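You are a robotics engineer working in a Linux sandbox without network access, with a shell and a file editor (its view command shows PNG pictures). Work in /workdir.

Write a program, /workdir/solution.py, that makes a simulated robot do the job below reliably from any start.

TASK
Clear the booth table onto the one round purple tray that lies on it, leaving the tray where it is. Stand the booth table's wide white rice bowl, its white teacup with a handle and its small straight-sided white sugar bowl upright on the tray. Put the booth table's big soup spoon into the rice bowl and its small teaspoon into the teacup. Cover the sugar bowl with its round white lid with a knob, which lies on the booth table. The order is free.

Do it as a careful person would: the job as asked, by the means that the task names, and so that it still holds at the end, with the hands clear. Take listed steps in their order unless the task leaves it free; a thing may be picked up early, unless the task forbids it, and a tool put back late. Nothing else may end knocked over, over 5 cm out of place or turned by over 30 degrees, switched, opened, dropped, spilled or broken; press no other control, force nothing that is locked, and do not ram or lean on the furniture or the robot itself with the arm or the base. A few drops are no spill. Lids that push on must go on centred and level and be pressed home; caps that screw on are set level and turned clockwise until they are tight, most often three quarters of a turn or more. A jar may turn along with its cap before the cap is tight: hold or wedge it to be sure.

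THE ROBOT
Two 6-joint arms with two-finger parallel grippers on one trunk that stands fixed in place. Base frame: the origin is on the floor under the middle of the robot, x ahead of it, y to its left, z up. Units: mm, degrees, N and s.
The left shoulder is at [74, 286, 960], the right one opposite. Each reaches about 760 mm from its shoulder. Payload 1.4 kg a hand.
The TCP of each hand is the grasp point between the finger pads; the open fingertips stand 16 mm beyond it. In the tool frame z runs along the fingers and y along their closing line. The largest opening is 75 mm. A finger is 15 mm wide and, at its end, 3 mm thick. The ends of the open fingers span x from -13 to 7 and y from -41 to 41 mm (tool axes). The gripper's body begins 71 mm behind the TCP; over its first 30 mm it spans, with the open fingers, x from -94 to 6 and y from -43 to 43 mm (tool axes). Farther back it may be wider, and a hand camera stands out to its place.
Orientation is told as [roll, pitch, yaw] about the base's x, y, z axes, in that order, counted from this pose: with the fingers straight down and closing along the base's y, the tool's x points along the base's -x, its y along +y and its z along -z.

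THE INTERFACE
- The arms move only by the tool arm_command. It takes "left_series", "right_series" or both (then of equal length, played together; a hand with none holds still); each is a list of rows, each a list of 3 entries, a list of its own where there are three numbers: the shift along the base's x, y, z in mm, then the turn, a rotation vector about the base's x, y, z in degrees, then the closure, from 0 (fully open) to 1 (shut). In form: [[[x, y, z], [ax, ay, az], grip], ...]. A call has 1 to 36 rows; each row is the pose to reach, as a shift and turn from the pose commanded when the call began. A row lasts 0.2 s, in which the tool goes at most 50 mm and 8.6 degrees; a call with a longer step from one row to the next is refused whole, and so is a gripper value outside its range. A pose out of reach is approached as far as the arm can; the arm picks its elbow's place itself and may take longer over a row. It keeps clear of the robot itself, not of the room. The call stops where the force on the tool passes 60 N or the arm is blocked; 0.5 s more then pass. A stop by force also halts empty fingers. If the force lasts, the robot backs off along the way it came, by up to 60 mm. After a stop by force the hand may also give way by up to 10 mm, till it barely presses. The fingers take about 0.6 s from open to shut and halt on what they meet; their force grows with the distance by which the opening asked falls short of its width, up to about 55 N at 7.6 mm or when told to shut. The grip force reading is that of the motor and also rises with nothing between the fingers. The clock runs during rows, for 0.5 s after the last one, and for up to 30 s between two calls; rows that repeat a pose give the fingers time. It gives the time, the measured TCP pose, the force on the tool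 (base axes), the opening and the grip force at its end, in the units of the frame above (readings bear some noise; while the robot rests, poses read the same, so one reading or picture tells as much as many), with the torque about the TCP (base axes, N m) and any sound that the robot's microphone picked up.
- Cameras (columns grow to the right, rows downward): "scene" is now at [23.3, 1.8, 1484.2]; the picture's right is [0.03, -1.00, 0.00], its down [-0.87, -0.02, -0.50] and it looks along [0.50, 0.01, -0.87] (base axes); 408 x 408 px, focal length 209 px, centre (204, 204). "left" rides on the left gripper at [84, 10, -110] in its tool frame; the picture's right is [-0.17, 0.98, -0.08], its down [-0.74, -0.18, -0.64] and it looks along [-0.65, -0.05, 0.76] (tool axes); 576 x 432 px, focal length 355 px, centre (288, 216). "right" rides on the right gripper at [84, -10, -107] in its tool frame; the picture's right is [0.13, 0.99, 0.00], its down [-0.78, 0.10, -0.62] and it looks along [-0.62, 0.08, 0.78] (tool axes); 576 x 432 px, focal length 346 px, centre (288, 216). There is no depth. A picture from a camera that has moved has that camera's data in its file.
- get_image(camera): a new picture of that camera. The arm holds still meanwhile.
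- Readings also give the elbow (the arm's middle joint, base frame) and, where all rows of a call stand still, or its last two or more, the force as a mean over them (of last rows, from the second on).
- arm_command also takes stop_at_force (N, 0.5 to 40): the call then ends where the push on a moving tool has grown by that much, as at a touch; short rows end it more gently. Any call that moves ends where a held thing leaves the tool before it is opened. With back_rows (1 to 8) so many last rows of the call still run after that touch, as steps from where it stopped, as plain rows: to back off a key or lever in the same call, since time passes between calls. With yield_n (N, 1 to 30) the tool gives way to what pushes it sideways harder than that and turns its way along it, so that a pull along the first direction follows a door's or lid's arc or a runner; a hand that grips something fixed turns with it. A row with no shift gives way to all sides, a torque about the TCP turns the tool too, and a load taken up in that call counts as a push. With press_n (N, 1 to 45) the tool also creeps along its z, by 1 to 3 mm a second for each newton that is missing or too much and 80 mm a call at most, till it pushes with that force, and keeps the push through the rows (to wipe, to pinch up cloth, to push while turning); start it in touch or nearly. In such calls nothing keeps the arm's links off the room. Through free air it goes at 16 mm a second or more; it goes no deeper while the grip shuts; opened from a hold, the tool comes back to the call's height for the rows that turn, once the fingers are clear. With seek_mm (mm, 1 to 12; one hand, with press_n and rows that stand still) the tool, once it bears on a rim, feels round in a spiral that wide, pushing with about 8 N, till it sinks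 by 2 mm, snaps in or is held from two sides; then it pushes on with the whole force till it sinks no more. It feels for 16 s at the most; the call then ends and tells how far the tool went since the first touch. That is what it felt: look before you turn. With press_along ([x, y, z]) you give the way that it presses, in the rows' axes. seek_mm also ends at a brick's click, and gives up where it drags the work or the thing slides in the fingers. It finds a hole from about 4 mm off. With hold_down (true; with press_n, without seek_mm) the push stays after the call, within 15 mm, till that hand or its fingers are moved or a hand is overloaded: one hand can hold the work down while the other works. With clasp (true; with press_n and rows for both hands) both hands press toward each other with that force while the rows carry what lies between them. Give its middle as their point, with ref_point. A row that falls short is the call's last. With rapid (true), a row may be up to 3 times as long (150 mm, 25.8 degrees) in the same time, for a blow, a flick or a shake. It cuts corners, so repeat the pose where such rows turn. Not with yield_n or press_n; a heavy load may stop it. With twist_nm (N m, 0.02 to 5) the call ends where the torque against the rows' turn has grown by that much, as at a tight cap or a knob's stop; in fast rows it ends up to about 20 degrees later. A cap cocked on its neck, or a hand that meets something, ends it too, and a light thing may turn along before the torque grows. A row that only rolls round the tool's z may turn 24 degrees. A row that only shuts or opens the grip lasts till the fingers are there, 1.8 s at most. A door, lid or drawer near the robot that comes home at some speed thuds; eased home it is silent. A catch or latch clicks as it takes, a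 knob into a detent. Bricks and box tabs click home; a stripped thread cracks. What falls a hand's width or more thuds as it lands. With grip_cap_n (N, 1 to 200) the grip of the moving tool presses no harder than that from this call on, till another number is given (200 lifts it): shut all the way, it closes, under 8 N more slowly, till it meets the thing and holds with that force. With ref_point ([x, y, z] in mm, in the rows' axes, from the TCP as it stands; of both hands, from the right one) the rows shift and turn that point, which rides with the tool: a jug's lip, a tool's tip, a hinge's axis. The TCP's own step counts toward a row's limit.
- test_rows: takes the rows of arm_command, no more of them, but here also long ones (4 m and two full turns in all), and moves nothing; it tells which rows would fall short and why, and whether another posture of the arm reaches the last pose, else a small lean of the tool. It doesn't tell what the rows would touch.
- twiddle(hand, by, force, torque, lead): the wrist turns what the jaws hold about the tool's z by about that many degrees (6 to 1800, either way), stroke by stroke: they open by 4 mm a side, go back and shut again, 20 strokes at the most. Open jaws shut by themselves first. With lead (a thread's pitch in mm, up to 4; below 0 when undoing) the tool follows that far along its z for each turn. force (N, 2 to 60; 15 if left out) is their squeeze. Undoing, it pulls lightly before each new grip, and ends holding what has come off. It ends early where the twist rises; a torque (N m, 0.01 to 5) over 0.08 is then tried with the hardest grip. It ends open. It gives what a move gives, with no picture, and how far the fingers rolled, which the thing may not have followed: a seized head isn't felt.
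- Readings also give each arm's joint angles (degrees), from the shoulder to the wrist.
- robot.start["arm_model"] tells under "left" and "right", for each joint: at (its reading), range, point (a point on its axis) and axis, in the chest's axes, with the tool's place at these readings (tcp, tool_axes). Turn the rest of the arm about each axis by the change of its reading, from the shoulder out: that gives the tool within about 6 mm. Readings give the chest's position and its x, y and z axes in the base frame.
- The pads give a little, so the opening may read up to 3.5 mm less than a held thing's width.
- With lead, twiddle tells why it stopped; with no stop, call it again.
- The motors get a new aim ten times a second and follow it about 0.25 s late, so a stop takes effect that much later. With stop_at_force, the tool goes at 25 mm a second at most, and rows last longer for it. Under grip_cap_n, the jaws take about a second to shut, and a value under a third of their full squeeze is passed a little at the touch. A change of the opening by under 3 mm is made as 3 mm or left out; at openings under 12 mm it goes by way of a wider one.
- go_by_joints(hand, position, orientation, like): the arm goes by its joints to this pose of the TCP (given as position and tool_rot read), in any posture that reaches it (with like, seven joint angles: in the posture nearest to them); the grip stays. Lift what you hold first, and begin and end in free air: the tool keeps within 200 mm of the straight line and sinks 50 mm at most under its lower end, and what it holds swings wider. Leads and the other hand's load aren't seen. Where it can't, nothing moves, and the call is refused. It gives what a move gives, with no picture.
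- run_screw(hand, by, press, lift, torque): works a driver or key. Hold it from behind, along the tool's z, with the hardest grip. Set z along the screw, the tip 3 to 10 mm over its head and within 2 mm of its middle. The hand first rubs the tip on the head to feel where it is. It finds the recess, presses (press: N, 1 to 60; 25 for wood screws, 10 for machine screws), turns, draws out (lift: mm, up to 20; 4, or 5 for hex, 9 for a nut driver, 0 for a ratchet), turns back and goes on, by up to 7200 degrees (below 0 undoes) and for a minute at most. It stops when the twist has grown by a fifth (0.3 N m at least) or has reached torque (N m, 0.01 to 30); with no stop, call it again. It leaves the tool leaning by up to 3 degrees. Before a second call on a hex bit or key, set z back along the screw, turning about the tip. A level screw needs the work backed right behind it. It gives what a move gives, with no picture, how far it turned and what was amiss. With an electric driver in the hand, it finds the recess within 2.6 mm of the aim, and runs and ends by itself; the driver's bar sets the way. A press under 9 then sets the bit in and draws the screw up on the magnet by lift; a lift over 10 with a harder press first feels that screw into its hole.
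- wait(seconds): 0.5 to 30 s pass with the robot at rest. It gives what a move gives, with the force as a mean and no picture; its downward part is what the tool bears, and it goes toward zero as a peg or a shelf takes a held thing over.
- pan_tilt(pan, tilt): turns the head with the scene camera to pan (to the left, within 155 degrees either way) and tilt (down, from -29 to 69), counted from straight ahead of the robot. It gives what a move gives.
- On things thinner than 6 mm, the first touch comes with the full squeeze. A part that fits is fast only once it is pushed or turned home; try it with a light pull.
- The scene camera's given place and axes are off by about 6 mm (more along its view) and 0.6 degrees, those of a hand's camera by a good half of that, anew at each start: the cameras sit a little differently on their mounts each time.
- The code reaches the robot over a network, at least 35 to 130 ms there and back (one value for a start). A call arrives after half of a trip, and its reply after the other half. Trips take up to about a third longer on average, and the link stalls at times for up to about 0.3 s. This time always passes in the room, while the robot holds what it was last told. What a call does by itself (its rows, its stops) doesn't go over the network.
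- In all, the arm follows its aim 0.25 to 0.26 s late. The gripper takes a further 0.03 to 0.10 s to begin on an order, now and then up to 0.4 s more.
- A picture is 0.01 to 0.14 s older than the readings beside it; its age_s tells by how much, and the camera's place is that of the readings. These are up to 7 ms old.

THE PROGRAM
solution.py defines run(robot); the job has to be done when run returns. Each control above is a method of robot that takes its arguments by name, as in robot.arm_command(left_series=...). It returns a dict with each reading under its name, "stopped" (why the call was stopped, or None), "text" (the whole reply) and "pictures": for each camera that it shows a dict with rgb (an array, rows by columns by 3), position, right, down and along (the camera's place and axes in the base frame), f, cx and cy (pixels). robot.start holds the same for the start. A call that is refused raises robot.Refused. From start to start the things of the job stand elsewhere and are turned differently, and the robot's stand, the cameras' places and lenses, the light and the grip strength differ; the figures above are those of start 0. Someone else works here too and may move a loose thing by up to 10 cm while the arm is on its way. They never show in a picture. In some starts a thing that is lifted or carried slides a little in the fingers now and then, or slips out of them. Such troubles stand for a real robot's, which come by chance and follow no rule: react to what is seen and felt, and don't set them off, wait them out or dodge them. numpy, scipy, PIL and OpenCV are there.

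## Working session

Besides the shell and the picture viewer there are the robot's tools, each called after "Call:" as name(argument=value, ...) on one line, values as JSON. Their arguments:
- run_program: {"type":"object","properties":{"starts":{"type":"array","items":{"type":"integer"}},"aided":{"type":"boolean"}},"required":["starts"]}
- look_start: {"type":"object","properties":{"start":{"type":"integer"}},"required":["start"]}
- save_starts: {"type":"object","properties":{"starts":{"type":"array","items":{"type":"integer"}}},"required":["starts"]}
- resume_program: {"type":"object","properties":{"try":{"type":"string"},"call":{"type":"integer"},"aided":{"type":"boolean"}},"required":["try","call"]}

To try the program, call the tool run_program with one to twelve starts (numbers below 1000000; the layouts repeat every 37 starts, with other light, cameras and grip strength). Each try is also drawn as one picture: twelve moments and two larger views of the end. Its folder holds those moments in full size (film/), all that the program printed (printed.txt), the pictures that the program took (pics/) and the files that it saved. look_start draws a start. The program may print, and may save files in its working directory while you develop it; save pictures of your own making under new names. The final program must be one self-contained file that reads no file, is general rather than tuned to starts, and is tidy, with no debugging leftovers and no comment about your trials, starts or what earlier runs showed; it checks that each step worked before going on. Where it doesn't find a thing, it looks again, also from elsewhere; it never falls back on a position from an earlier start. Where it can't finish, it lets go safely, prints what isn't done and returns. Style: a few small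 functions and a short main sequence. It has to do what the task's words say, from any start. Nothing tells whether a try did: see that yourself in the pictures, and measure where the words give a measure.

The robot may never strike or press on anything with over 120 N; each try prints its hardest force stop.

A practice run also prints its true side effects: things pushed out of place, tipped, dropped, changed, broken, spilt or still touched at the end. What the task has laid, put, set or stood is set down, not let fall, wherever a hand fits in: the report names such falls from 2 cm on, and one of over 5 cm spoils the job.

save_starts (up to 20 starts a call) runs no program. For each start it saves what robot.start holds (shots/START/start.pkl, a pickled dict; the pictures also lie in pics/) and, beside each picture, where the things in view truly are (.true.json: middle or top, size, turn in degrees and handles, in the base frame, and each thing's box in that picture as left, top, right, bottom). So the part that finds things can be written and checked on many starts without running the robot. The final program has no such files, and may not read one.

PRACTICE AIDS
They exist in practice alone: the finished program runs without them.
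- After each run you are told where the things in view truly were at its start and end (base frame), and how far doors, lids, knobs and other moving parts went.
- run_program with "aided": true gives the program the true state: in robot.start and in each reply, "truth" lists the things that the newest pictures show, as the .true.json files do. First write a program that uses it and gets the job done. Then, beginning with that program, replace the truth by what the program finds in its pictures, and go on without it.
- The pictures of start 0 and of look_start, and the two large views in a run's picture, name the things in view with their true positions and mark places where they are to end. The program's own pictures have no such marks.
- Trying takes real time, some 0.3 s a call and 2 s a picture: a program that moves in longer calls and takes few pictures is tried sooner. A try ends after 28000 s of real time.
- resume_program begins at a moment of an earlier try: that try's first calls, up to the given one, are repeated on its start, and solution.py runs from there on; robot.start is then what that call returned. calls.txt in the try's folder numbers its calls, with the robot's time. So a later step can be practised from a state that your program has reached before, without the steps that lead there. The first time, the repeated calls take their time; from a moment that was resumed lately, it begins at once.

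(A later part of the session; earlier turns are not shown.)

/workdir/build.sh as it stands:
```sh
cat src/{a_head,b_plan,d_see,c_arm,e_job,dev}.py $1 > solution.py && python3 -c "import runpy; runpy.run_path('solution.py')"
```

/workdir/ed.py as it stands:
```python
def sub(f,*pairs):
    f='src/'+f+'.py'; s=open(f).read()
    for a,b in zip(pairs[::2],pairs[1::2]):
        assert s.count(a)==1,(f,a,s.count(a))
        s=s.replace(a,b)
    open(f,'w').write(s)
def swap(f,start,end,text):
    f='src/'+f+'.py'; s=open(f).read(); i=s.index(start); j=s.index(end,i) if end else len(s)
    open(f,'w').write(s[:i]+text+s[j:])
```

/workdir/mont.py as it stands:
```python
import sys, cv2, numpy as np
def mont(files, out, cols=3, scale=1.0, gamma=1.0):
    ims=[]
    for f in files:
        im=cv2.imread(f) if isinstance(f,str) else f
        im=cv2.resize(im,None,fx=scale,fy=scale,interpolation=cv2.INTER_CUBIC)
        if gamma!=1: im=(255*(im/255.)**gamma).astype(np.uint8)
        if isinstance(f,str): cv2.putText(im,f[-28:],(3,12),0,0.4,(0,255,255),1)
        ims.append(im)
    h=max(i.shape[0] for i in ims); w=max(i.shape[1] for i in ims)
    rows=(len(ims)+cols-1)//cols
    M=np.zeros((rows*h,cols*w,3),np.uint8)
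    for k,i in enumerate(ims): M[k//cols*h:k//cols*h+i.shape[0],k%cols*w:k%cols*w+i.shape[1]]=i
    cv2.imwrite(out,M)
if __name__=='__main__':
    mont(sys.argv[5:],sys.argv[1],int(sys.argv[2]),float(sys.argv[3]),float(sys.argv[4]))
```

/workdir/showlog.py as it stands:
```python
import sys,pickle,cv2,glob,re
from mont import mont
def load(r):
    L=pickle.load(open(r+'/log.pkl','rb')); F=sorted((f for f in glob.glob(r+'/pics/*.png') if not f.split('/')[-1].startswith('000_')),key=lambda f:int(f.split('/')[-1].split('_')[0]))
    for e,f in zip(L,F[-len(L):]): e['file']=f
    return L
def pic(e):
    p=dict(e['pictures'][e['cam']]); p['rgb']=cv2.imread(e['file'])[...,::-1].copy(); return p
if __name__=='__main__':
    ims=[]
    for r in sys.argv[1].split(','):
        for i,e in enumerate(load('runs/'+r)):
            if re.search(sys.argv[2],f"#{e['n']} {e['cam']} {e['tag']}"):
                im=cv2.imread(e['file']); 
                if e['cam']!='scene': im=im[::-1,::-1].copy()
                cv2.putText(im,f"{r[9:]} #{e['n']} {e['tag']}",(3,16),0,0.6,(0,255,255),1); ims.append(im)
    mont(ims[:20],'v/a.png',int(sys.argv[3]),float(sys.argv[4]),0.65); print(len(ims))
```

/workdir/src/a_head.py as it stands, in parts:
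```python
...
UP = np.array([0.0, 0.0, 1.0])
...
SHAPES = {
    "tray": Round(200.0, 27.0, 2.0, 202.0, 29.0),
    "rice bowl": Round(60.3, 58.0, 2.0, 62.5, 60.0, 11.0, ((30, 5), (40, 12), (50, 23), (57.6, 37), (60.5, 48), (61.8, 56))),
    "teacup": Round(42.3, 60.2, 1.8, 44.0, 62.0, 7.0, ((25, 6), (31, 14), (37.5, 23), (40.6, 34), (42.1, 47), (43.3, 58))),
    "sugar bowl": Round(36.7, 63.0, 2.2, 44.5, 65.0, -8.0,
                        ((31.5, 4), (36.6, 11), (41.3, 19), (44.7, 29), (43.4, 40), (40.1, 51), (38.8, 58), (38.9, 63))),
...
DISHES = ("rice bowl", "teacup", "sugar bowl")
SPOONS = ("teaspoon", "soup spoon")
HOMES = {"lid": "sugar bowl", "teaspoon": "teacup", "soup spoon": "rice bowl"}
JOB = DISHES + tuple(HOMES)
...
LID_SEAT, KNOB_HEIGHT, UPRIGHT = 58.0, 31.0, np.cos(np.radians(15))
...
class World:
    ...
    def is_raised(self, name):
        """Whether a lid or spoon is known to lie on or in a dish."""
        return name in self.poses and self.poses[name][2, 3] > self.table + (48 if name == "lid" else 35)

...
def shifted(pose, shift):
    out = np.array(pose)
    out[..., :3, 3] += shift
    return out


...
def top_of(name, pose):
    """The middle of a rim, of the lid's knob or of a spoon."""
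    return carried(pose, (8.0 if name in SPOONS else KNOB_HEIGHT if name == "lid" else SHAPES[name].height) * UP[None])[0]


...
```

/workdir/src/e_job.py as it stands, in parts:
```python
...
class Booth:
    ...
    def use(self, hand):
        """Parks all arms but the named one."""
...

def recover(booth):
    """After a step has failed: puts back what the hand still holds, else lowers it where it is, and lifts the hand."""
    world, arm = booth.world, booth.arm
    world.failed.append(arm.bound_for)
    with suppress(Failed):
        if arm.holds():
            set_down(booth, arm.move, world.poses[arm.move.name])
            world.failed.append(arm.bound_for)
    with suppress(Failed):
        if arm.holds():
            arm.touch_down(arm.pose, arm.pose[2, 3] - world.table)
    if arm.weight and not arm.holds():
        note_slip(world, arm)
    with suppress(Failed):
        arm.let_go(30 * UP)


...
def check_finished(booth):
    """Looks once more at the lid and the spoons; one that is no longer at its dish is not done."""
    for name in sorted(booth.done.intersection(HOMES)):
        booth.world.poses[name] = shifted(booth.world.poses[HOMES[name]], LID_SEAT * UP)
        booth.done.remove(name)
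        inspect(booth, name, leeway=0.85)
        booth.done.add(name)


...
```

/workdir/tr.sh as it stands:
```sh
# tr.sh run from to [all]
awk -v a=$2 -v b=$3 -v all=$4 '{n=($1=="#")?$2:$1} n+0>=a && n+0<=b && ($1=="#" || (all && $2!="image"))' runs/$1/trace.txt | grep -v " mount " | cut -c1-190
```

```bash
cd /workdir && cat > t_rz.py <<'E'
from lab import *
Z=[]
for r in sorted(glob.glob('runs/030_*')+glob.glob('runs/02[567]_*')):
    try: L=load(r)
    except Exception: continue
    for e in L:
        F=e['found']
        if len(F)==2 and F[1][0] in SPOONS and F[0][0] in DISHES and F[1][2]>0.34: Z.append((F[1][1][2,3]-top_of(F[0][0],F[0][1])[2]+SHAPES[F[0][0]].height+4,F[1][2]))
Z=np.array(Z); print(len(Z),np.sort(Z[:,0])[:8],np.sort(Z[:,1])[:8].round(2).tolist())
E
python3 t_rz.py; cat > e37.py <<'E'
from ed import *
sub('e_job','''        booth.world.poses[name] = shifted(booth.world.poses[HOMES[name]], LID_SEAT * UP)
        booth.done.remove(name)
''','''        booth.done.remove(name)
''','''            recover(booth)
    for name in JOB:''','''            recover(booth)
    with suppress(Failed):
        booth.use(None)
    for name in JOB:''')
E
python3 e37.py && bash build.sh
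```

```text
78 [ 4.   4.  36.2 36.3 36.7 36.8 37.  37.1] [0.37, 0.37, 0.38, 0.41, 0.42, 0.44, 0.44, 0.45]
```

```bash
cd /workdir && python3 - <<'E'
from ed import *
sub('a_head','(48 if name == "lid" else 35)','(48 if name == "lid" else 28)')
E
bash build.sh; cp -r src src_031
```

```text
(no output)
```

Call:
run_program(starts=[164,165,166,167,168,169,170,171,172,173,174,185])

```text
start 164: the program ran to its end; ended at 499 s after 237 calls; force stops 0; side effects: none; picture: runs/031_start164/film.png
truly, at the start (base frame, mm): used rice bowl middle [508.0, -174.0, 787.0], turned -16.0 degrees; tray top [750.0, 33.0, 761.0], turned 63.0 degrees; used teacup middle [384.0, 120.0, 788.0], turned 136.0 degrees; sugar bowl middle [413.0, -54.0, 790.0], turned 175.0 degrees; sugar bowl lid middle [630.0, -269.0, 776.0], turned 45.0 degrees; used soup spoon middle [517.0, 256.0, 767.0], turned 151.0 degrees; teaspoon middle [257.0, 170.0, 765.0], turned 59.0 degrees
truly, at the end (base frame, mm): used rice bowl middle [725.0, 157.0, 791.0], turned -20.0 degrees; tray top [750.0, 33.0, 761.0], turned 63.0 degrees; used teacup middle [623.0, 39.0, 792.0], turned -124.0 degrees; sugar bowl middle [684.0, -70.0, 794.0], turned 177.0 degrees; sugar bowl lid middle [685.0, -71.0, 837.0], turned 45.0 degrees; used soup spoon middle [731.0, 109.0, 815.0], turned 97.0 degrees; teaspoon middle [650.0, 22.0, 817.0], turned 114.0 degrees

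start 165: the program ran to its end; ended at 499 s after 232 calls; force stops 0; side effects: none; picture: runs/031_start165/film.png
truly, at the start (base frame, mm): used rice bowl middle [410.0, 132.0, 771.0], turned 41.0 degrees; tray top [694.0, -65.0, 745.0], turned 29.0 degrees; used teacup middle [453.0, -209.0, 772.0], turned 79.0 degrees; sugar bowl middle [238.0, -24.0, 773.0], turned 149.0 degrees; used soup spoon middle [516.0, 239.0, 750.0], turned 144.0 degrees; teaspoon middle [306.0, 59.0, 748.0], turned 154.0 degrees; ordering sticker middle [539.0, -357.0, 741.0], turned -43.0 degrees
truly, at the end (base frame, mm): used rice bowl middle [594.0, 22.0, 775.0], turned 42.0 degrees; tray top [694.0, -65.0, 745.0], turned 29.0 degrees; used teacup middle [696.0, -181.0, 776.0], turned 71.0 degrees; sugar bowl middle [584.0, -113.0, 777.0], turned 106.0 degrees; sugar bowl lid middle [584.0, -114.0, 821.0], turned 40.0 degrees; used soup spoon middle [638.0, 43.0, 798.0], turned -150.0 degrees; teaspoon middle [722.0, -182.0, 799.0], turned -162.0 degrees

start 166: the program ran to its end; ended at 572 s after 262 calls; force stops 0; side effects: none; picture: runs/031_start166/film.png
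truly, at the start (base frame, mm): used rice bowl middle [421.0, 233.0, 778.0], turned 151.0 degrees; tray top [732.0, 92.0, 752.0], turned 48.0 degrees; used teacup middle [401.0, 3.0, 779.0], turned 76.0 degrees; sugar bowl middle [504.0, -100.0, 780.0], turned -10.0 degrees; sugar bowl lid middle [626.0, -211.0, 766.0], turned 47.0 degrees; used soup spoon middle [471.0, 408.0, 757.0], turned -33.0 degrees; teaspoon middle [234.0, 339.0, 755.0], turned 13.0 degrees
truly, at the end (base frame, mm): used rice bowl middle [711.0, 203.0, 782.0], turned 165.0 degrees; tray top [732.0, 92.0, 752.0], turned 48.0 degrees; used teacup middle [618.0, 114.0, 783.0], turned 52.0 degrees; sugar bowl middle [635.0, 3.0, 784.0], turned -7.0 degrees; sugar bowl lid middle [636.0, 3.0, 828.0], turned 49.0 degrees; used soup spoon middle [705.0, 251.0, 805.0], turned -80.0 degrees; teaspoon middle [642.0, 107.0, 806.0], turned -175.0 degrees; toothpick holder middle [-67.0, 884.0, 780.0], turned 47.0 degrees; bamboo caddy middle [-186.0, 886.0, 768.0], turned 47.0 degrees

start 167: the program ran to its end; ended at 629 s after 306 calls; force stops 0; side effects: none; picture: runs/031_start167/film.png
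truly, at the start (base frame, mm): used rice bowl middle [507.0, -229.0, 782.0], turned 44.0 degrees; tray top [763.0, -45.0, 756.0], turned 48.0 degrees; used teacup middle [454.0, 78.0, 783.0], turned -2.0 degrees; sugar bowl middle [423.0, -132.0, 785.0], turned -53.0 degrees; sugar bowl lid middle [627.0, -312.0, 771.0], turned 45.0 degrees; used soup spoon middle [306.0, 186.0, 762.0], turned -128.0 degrees; teaspoon middle [640.0, 275.0, 760.0], turned -169.0 degrees
truly, at the end (base frame, mm): used rice bowl middle [747.0, -173.0, 786.0], turned 48.0 degrees; tray top [763.0, -45.0, 756.0], turned 48.0 degrees; used teacup middle [699.0, 72.0, 787.0], turned -1.0 degrees; sugar bowl middle [645.0, -51.0, 789.0], turned -56.0 degrees; sugar bowl lid middle [646.0, -52.0, 832.0], turned 44.0 degrees; used soup spoon middle [764.0, -218.0, 810.0], turned 111.0 degrees; teaspoon middle [715.0, 59.0, 811.0], turned 162.0 degrees

start 168: the program ran to its end; ended at 538 s after 259 calls; force stops 0; side effects: none; picture: runs/031_start168/film.png
truly, at the start (base frame, mm): used rice bowl middle [182.0, -631.0, 772.0], turned -140.0 degrees; tray top [496.0, -723.0, 746.0], turned -5.0 degrees; used teacup middle [204.0, -477.0, 773.0], turned 80.0 degrees; sugar bowl middle [406.0, -335.0, 774.0], turned -139.0 degrees; sugar bowl lid middle [186.0, -789.0, 760.0], turned -2.0 degrees; used soup spoon middle [516.0, -268.0, 751.0], turned -92.0 degrees; teaspoon middle [347.0, -168.0, 749.0], turned -47.0 degrees; ordering sticker middle [166.0, -813.0, 742.0], turned -87.0 degrees
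truly, at the end (base frame, mm): used rice bowl middle [491.0, -581.0, 776.0], turned -125.0 degrees; tray top [496.0, -723.0, 746.0], turned -5.0 degrees; used teacup middle [613.0, -670.0, 777.0], turned 177.0 degrees; sugar bowl middle [412.0, -740.0, 778.0], turned -134.0 degrees; sugar bowl lid middle [412.0, -741.0, 822.0], turned -1.0 degrees; used soup spoon middle [533.0, -555.0, 799.0], turned -142.0 degrees; teaspoon middle [645.0, -647.0, 800.0], turned -130.0 degrees; bamboo caddy middle [494.0, 541.0, 762.0], turned -2.0 degrees
A step failed: no hand can move the teacup.

start 169: the program ran to its end; ended at 915 s after 365 calls; force stops 0; side effects: tray was pushed out of place; picture: runs/031_start169/film.png
truly, at the start (base frame, mm): used rice bowl middle [477.0, -222.0, 777.0], turned 148.0 degrees; tray top [763.0, -47.0, 751.0], turned 34.0 degrees; used teacup middle [336.0, -67.0, 778.0], turned 29.0 degrees; sugar bowl middle [399.0, 29.0, 779.0], turned -14.0 degrees; sugar bowl lid middle [617.0, -328.0, 765.0], turned 44.0 degrees; used soup spoon middle [659.0, 196.0, 756.0], turned 32.0 degrees; teaspoon middle [343.0, 152.0, 754.0], turned -169.0 degrees
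truly, at the end (base frame, mm): used rice bowl middle [729.0, -194.0, 777.0], turned 153.0 degrees; tray top [841.0, 35.0, 751.0], turned 56.0 degrees; used teacup middle [740.0, 122.0, 782.0], turned 80.0 degrees; sugar bowl middle [732.0, -17.0, 783.0], turned 10.0 degrees; sugar bowl lid middle [617.0, -328.0, 765.0], turned 44.0 degrees; used soup spoon middle [659.0, 196.0, 756.0], turned 32.0 degrees; teaspoon middle [343.0, 152.0, 754.0], turned -169.0 degrees
A step failed: there is no room within reach on the tray.
A step failed: there is no room within reach on the tray.
A step failed: there is no room within reach on the tray.
A step failed: there is no room within reach on the tray.
A step failed: there is no room within reach on the tray.
A step failed: there is no room within reach on the tray.
A step failed: there is no room within reach on the tray.
A step failed: there is no room within reach on the tray.
A step failed: there is no room within reach on the tray.
A step failed: there is no room within reach on the tray.
A step failed: there is no room within reach on the tray.
A step failed: there is no room within reach on the tray.
A step failed: there is no room within reach on the tray.
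A step failed: there is no room within reach on the tray.
A step failed: there is no room within reach on the tray.
A step failed: there is no room within reach on the tray.
A step failed: there is no room within reach on the tray.
A step failed: there is no room within reach on the tray.
A step failed: there is no room within reach on the tray.
A step failed: there is no room within reach on the tray.
A step failed: there is no room within reach on the tray.
A step failed: there is no room within reach on the tray.
A step failed: there is no room within reach on the tray.
A step failed: there is no room within reach on the tray.
A step failed: there is no room within reach on the tray.
A step failed: there is no room within reach on the tray.
A step failed: there is no room within reach on the tray.
A step failed: there is no room within reach on the tray.
A step failed: there is no room within reach on the tray.
A step failed: there is no room within reach on the tray.
A step failed: there is no room within reach on the tray.
A step failed: there is no room within reach on the tray.
A step failed: there is no room within reach on the tray.
Not done: the rice bowl is not on the tray.
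Not done: the lid is not on the sugar bowl.
Not done: the teaspoon is not in the teacup.
Not done: the soup spoon is not in the rice bowl.

start 170: the program ran to its end; ended at 552 s after 255 calls; force stops 0; side effects: none; picture: runs/031_start170/film.png
truly, at the start (base frame, mm): used rice bowl middle [500.0, -213.0, 778.0], turned 25.0 degrees; tray top [752.0, -46.0, 752.0], turned 55.0 degrees; used teacup middle [380.0, -78.0, 779.0], turned -7.0 degrees; sugar bowl middle [406.0, 142.0, 780.0], turned -6.0 degrees; sugar bowl lid middle [637.0, -326.0, 766.0], turned 46.0 degrees; used soup spoon middle [478.0, 313.0, 757.0], turned -100.0 degrees; teaspoon middle [246.0, 212.0, 755.0], turned 58.0 degrees
truly, at the end (base frame, mm): used rice bowl middle [657.0, 35.0, 782.0], turned 82.0 degrees; tray top [752.0, -46.0, 752.0], turned 55.0 degrees; used teacup middle [737.0, -182.0, 783.0], turned -40.0 degrees; sugar bowl middle [631.0, -93.0, 784.0], turned -7.0 degrees; sugar bowl lid middle [632.0, -94.0, 828.0], turned 47.0 degrees; used soup spoon middle [687.0, 73.0, 805.0], turned -125.0 degrees; teaspoon middle [737.0, -145.0, 806.0], turned -110.0 degrees; toothpick holder lid middle [-32.0, 784.0, 813.0], turned 46.0 degrees; toothpick holder middle [-32.0, 784.0, 780.0], turned 46.0 degrees; bamboo caddy middle [-152.0, 788.0, 768.0], turned 46.0 degrees

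start 171: the program ran to its end; ended at 458 s after 217 calls; force stops 0; side effects: none; picture: runs/031_start171/film.png
truly, at the start (base frame, mm): used rice bowl middle [468.0, 70.0, 790.0], turned 112.0 degrees; tray top [763.0, -92.0, 764.0], turned -153.0 degrees; used teacup middle [339.0, -45.0, 791.0], turned 127.0 degrees; sugar bowl middle [489.0, -245.0, 792.0], turned -55.0 degrees; sugar bowl lid middle [596.0, -356.0, 778.0], turned 39.0 degrees; used soup spoon middle [531.0, 188.0, 769.0], turned -9.0 degrees; teaspoon middle [282.0, 104.0, 767.0], turned 176.0 degrees
truly, at the end (base frame, mm): used rice bowl middle [694.0, 8.0, 794.0], turned 102.0 degrees; tray top [763.0, -92.0, 764.0], turned -153.0 degrees; used teacup middle [700.0, -200.0, 795.0], turned 65.0 degrees; sugar bowl middle [628.0, -120.0, 796.0], turned -51.0 degrees; sugar bowl lid middle [630.0, -120.0, 840.0], turned 39.0 degrees; used soup spoon middle [669.0, -33.0, 817.0], turned 57.0 degrees; teaspoon middle [721.0, -227.0, 818.0], turned 154.0 degrees

start 172: the program ran to its end; ended at 587 s after 264 calls; force stops 0; side effects: none; picture: runs/031_start172/film.png
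truly, at the start (base frame, mm): used rice bowl middle [474.0, -250.0, 784.0], turned -81.0 degrees; tray top [777.0, -115.0, 758.0], turned 38.0 degrees; used teacup middle [304.0, -66.0, 785.0], turned 108.0 degrees; sugar bowl middle [457.0, 26.0, 787.0], turned -59.0 degrees; sugar bowl lid middle [619.0, -365.0, 773.0], turned 41.0 degrees; used soup spoon middle [607.0, 168.0, 763.0], turned 34.0 degrees; teaspoon middle [404.0, 155.0, 761.0], turned 144.0 degrees; ordering sticker middle [621.0, -395.0, 754.0], turned -43.0 degrees
truly, at the end (base frame, mm): used rice bowl middle [753.0, -232.0, 788.0], turned -89.0 degrees; tray top [777.0, -115.0, 758.0], turned 38.0 degrees; used teacup middle [695.0, -3.0, 789.0], turned 44.0 degrees; sugar bowl middle [654.0, -137.0, 791.0], turned -57.0 degrees; sugar bowl lid middle [655.0, -137.0, 834.0], turned 41.0 degrees; used soup spoon middle [732.0, -277.0, 812.0], turned 59.0 degrees; teaspoon middle [692.0, -43.0, 813.0], turned 107.0 degrees

start 173: the program ran to its end; ended at 503 s after 231 calls; force stops 0; side effects: none; picture: runs/031_start173/film.png
truly, at the start (base frame, mm): used rice bowl middle [523.0, -177.0, 789.0], turned 110.0 degrees; tray top [791.0, -78.0, 763.0], turned 131.0 degrees; used teacup middle [478.0, 80.0, 790.0], turned -24.0 degrees; sugar bowl middle [381.0, 8.0, 792.0], turned 39.0 degrees; sugar bowl lid middle [604.0, -337.0, 778.0], turned 39.0 degrees; used soup spoon middle [493.0, 211.0, 768.0], turned -37.0 degrees; teaspoon middle [391.0, 146.0, 766.0], turned 29.0 degrees; ordering sticker middle [605.0, -367.0, 759.0], turned -46.0 degrees
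truly, at the end (base frame, mm): used rice bowl middle [724.0, 33.0, 793.0], turned 122.0 degrees; tray top [791.0, -78.0, 763.0], turned 131.0 degrees; used teacup middle [757.0, -214.0, 794.0], turned -32.0 degrees; sugar bowl middle [670.0, -98.0, 796.0], turned 39.0 degrees; sugar bowl lid middle [671.0, -98.0, 839.0], turned 36.0 degrees; used soup spoon middle [733.0, 80.0, 816.0], turned -96.0 degrees; bamboo caddy middle [-35.0, 870.0, 779.0], turned 39.0 degrees

start 174: the program ran to its end; ended at 503 s after 235 calls; force stops 0; side effects: none; picture: runs/031_start174/film.png
truly, at the start (base frame, mm): used rice bowl middle [500.0, -197.0, 783.0], turned 36.0 degrees; used teacup middle [300.0, -200.0, 784.0], turned 151.0 degrees; sugar bowl middle [271.0, -443.0, 785.0], turned -14.0 degrees; sugar bowl lid middle [274.0, -612.0, 771.0], turned 0.0 degrees; used soup spoon middle [680.0, -215.0, 762.0], turned 84.0 degrees; teaspoon middle [419.0, 39.0, 760.0], turned -42.0 degrees; ordering sticker middle [256.0, -636.0, 753.0], turned -84.0 degrees
truly, at the end (base frame, mm): used rice bowl middle [575.0, -449.0, 787.0], turned 28.0 degrees; tray top [585.0, -575.0, 757.0], turned 76.0 degrees; used teacup middle [496.0, -661.0, 788.0], turned 160.0 degrees; sugar bowl middle [462.0, -554.0, 789.0], turned -12.0 degrees; sugar bowl lid middle [462.0, -554.0, 833.0], turned 1.0 degrees; used soup spoon middle [572.0, -497.0, 810.0], turned 88.0 degrees; teaspoon middle [539.0, -666.0, 811.0], turned 177.0 degrees; toothpick holder lid middle [601.0, 642.0, 818.0], turned 0.0 degrees; toothpick holder middle [601.0, 642.0, 785.0], turned 0.0 degrees; bamboo caddy middle [521.0, 731.0, 773.0], turned 0.0 degrees

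start 185: the program ran to its end; ended at 488 s after 220 calls; force stops 0; side effects: none; picture: runs/031_start185/film.png
truly, at the start (base frame, mm): used rice bowl middle [500.0, -204.0, 779.0], turned -30.0 degrees; tray top [746.0, -50.0, 753.0], turned 61.0 degrees; used teacup middle [350.0, -115.0, 780.0], turned 103.0 degrees; sugar bowl middle [444.0, 28.0, 782.0], turned 61.0 degrees; sugar bowl lid middle [596.0, -339.0, 768.0], turned 43.0 degrees; used soup spoon middle [543.0, 274.0, 759.0], turned -132.0 degrees; teaspoon middle [264.0, 190.0, 757.0], turned -174.0 degrees; ordering sticker middle [599.0, -369.0, 750.0], turned -42.0 degrees
truly, at the end (base frame, mm): used rice bowl middle [731.0, 78.0, 783.0], turned -13.0 degrees; tray top [746.0, -50.0, 753.0], turned 61.0 degrees; used teacup middle [627.0, -11.0, 784.0], turned 72.0 degrees; sugar bowl middle [662.0, -137.0, 786.0], turned 58.0 degrees; sugar bowl lid middle [663.0, -138.0, 829.0], turned 38.0 degrees; used soup spoon middle [762.0, 115.0, 807.0], turned -126.0 degrees; teaspoon middle [652.0, -7.0, 808.0], turned -157.0 degrees
```

```bash
cd /workdir && bash tr.sh 031_start169 60 112 1 | cut -c1-150
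```

```text
60 135.5 l 4 [ 3.2 -2.5  9.2] [663.9, 34.0, 807.2] [11.2, -44.0, -52.6] F [-5.1, 1.3, 1.7] w 4.4 54.2 
61 136.9 l 3 [0. 0. 0.] [663.2, 34.5, 804.9] [11.1, -43.8, -52.5] F [0.9, -0.7, 0.1] w 20.4 0.1 
62 139.0 l 8 [ 2.1 -0.9 50.5] [664.9, 33.8, 849.3] [11.4, -44.2, -52.8] F [6.3, -3.5, -1.4] w 20.4 0.2 
63 144.1 l 22 [-455.8  604.9  222.3] [211.0, 640.1, 1076.2] [-0.2, -29.3, 65.9] F [-0.8, -1.9, -3.8] w 20.4 0.1 
#   65 survey sugar bowl 0.00 [652.5 -43.2 785.9] yaw 0 tilt [0. 0.] 
#   65 survey teacup 0.00 [704.4  75.4 784.4] yaw 0 tilt [0. 0.] 
#   65 survey rice bowl 0.00 [ 484.2 -216.6  783.4] yaw 0 tilt [0. 0.] 
66 153.2 l 26 [ 415.6 -537.9 -128.5] [625.7, 104.3, 945.6] [32.8, 25.7, -118.6] F [-0.9, 1.0, -0.5] w 74.5 0.0 
#   67 observe teacup 0.83 [698.1  61.6 782.6] yaw 60 tilt [ 1.8 -0.3] 
#   67 handle teacup 0.84 [697.9  60.7 782.6] yaw 54 tilt [0. 0.] 
# 67 MOVE rice bowl right 1.2  [ 60. -11.  42.] [ 60. -11.  42.]
68 163.0 l 26 [-415.6  537.9  128.5] [212.3, 637.3, 1078.8] [-0.1, -29.4, 65.7] F [3.6, 6.5, 6.0] w 74.5 0.1 
69 168.3 r 22 [ 492.5  495.9 -188.9] [630.2, -174.7, 893.2] [-30.3, -9.1, 79.8] F [-13.3, -4.8, -2.2] w 75.0 0.1 
#   70 observe tray 0.51 [769.9 -44.  771.1] yaw -0 tilt [ 0.5 -1.6] 
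71 171.4 r 7 [-190.9  -85.2   69.6] [444.3, -256.9, 957.2] [-10.0, 0.1, 75.2] F [5.7, 1.2, 1.3] w 75.0 0.1 
#   72 observe rice bowl 0.74 [ 484.6 -221.8  783.2] yaw -0 tilt [ 1.2 -1.3] 
73 174.6 r 8 [ -41.    13.  -102.7] [400.9, -245.4, 858.0] [-14.6, -40.2, 69.9] F [6.3, 1.0, -1.8] w 35.9 0.1 
#   74 observe rice bowl 0.69 [ 480.9 -224.   783.9] yaw -0 tilt [ 0.9 -1.2] 
75 177.1 r 6 [ 30.6  49.1 -24.9] [427.3, -198.1, 832.6] [-14.5, -41.0, 69.9] F [-3.4, -0.9, 0.7] w 35.9 0.1 
#   76 observe rice bowl 0.67 [ 479.1 -219.3  783. ] yaw -0 tilt [ 1.2 -1.4] 
77 179.0 r 4 [ -7.1   3.7 -10.9] [426.0, -193.0, 826.8] [-14.7, -41.0, 69.7] F [-0.7, -2.1, 2.8] w 35.9 0.1 
78 180.6 r 5 [ -0.4   0.1 -23.5] [425.7, -193.1, 802.1] [-14.6, -41.0, 69.8] F [-0.6, -0.2, 1.0] w 35.9 0.0 
79 182.1 r 3 [0. 0. 0.] [423.9, -193.6, 801.2] [-14.0, -40.7, 69.2] F [-0.2, -1.1, 1.6] w 9.7 53.7 
#   79 gripped 9.7 rice bowl 0.00 [ 475.9 -220.5  779.4] yaw -0 tilt [-0.2  0.6] 
80 184.3 r 8 [19.8  3.3 48.9] [427.4, -192.7, 828.6] [-14.7, -41.4, 69.8] F [0.3, -0.2, -5.9] w 9.7 54.2 
81 188.3 r 13 [234.2  44.1  12.7] [666.0, -145.4, 844.8] [-11.1, -39.2, 67.1] F [-15.6, -1.1, -1.9] w 3.4 54.2 
#   82 held rice bowl 0.62 [ 718.9 -170.6  798.3] yaw -0 tilt [-0.6  8.9] 
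83 192.0 r 10 [15.  -2.  36.5] [678.3, -150.7, 862.4] [-23.3, -42.9, 75.4] F [16.1, 2.3, -2.8] w 3.4 54.0 
84 193.7 r 6 [ -3.2   4.7 -31.7] [679.1, -148.0, 852.2] [-23.8, -43.0, 75.7] F [-11.4, -2.7, -1.4] w 3.4 54.4 
85 194.9 r 3 [-1.4  1.5 -4.5] [678.5, -146.5, 847.8] [-23.6, -43.1, 75.8] F [-1.3, -0.8, -0.6] w 3.4 54.1 
86 196.0 r 3 [ 1.   0.2 -3.3] [677.6, -146.4, 844.9] [-23.5, -43.1, 75.8] F [-1.0, -0.1, -0.9] w 3.4 53.1 
87 197.2 r 3 [ 0.1 -0.  -4. ] [678.9, -146.2, 843.0] [-23.9, -43.2, 76.0] F [0.6, 0.0, 0.6] w 3.4 54.0 
88 198.3 r 3 [ 0.2 -0.7 -4. ] [680.7, -146.7, 842.1] [-24.5, -43.3, 76.3] F [1.1, 0.3, 0.4] w 3.4 53.9 
# 88    touch True [ 6.5  0.2 12.8]
89 199.7 r 4 [-8.4 -5.1 -7.1] [677.2, -151.1, 836.7] [-23.3, -42.5, 74.9] F [-1.3, -1.7, 0.5] w 3.4 54.3 
90 201.0 r 3 [0. 0. 0.] [676.9, -150.9, 836.6] [-23.2, -42.5, 74.8] F [-5.0, -0.8, -1.3] w 19.3 0.0 
91 203.2 r 8 [-2.2 -0.9 47.1] [676.0, -151.4, 873.3] [-22.9, -42.4, 74.6] F [-6.8, -1.5, -2.9] w 19.3 0.0 
92 208.2 r 22 [-538.7 -521.7  190.8] [142.0, -671.1, 1075.0] [-0.1, -29.6, -76.9] F [1.5, -2.3, 0.2] w 19.3 0.0 
#   94 survey sugar bowl 0.00 [742.8 -10.  785.7] yaw 0 tilt [0. 0.] 
#   94 survey teacup 0.00 [747.4 121.6 784.2] yaw 0 tilt [0. 0.] 
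#   94 survey rice bowl 0.00 [ 739.  -188.7  783.2] yaw 0 tilt [0. 0.] 
95 215.9 r 19 [ 528.9  462.1 -127.8] [667.2, -206.7, 946.2] [32.6, 25.5, -89.0] F [8.0, -0.5, 0.1] w 74.3 0.0 
#   96 observe rice bowl 0.76 [ 734.1 -192.6  790.8] yaw 0 tilt [-0.6 -1.1] 
97 221.1 r 19 [-528.9 -462.1  127.8] [140.8, -670.8, 1077.3] [-0.4, -29.3, -77.6] F [1.3, -6.4, 5.9] w 74.3 0.0 
98 227.0 l 26 [ 453.1 -495.3 -121.2] [662.2, 146.6, 951.0] [32.7, 25.8, -118.7] F [8.5, -3.9, 1.5] w 74.5 0.1 
#   99 observe teacup 0.79 [739.6 110.1 783.1] yaw 54 tilt [1.7 0.2] 
#   99 handle teacup 0.87 [739.6 109.2 783.1] yaw 76 tilt [0. 0.] 
100 233.5 l 26 [-453.1  495.3  121.2] [212.3, 636.6, 1077.9] [-0.1, -29.3, 65.3] F [1.9, 3.4, 2.8] w 74.5 0.1 
101 239.7 r 28 [ 505.7  608.3 -139.7] [645.8, -61.3, 930.2] [-32.5, 25.6, 118.8] F [9.3, 7.2, 1.8] w 74.3 0.0 
#   102 observe sugar bowl 0.78 [733.1 -11.  803.4] yaw -0 tilt [ 1.4 -1.3] 
103 248.2 r 36 [-121.5 -156.4  100.3] [526.7, -215.5, 1035.3] [27.5, 25.1, -58.7] F [6.9, -2.0, 1.5] w 74.3 0.0 
104 250.2 r 7 [134.3   8.4 -74.7] [658.3, -210.3, 954.5] [32.3, 25.9, -89.2] F [11.6, -1.0, 1.1] w 74.3 0.1 
#   105 observe rice bowl 0.76 [ 733.6 -191.7  792. ] yaw 0 tilt [-0.8 -0.6] 
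# 105 Failed: there is no room within reach on the tray
106 254.6 r 4 [ -0.2  -1.7 -11.3] [657.4, -211.1, 951.8] [31.9, 25.9, -89.4] F [-6.4, 0.4, -1.6] w 74.3 0.0 
107 255.7 r 3 [0. 0. 0.] [657.4, -211.1, 952.0] [31.9, 25.9, -89.4] F [-3.2, -0.5, -1.6] w 74.3 0.1 
108 257.5 r 6 [-0.1  0.  28.4] [657.7, -210.9, 983.5] [32.4, 25.9, -89.2] F [-5.3, 0.3, -2.0] w 74.3 0.0 
109 261.9 r 19 [-518.3 -458.7   97.1] [140.5, -671.0, 1076.6] [-0.3, -29.3, -77.6] F [3.0, -5.9, 5.3] w 74.3 0.1 
#   111 survey sugar bowl 0.00 [742.3  -9.9 786.5] yaw 0 tilt [0. 0.] 
#   111 survey teacup 0.00 [746.6 121.5 785. ] yaw 0 tilt [0. 0.] 
#   111 survey rice bowl 0.00 [ 738.4 -189.2  784. ] yaw 0 tilt [0. 0.] 
112 270.8 r 26 [ 502.1  466.  -142.8] [642.5, -205.2, 928.6] [-32.8, 25.4, 103.8] F [7.5, 3.6, 0.5] w 74.3 0.0 
```

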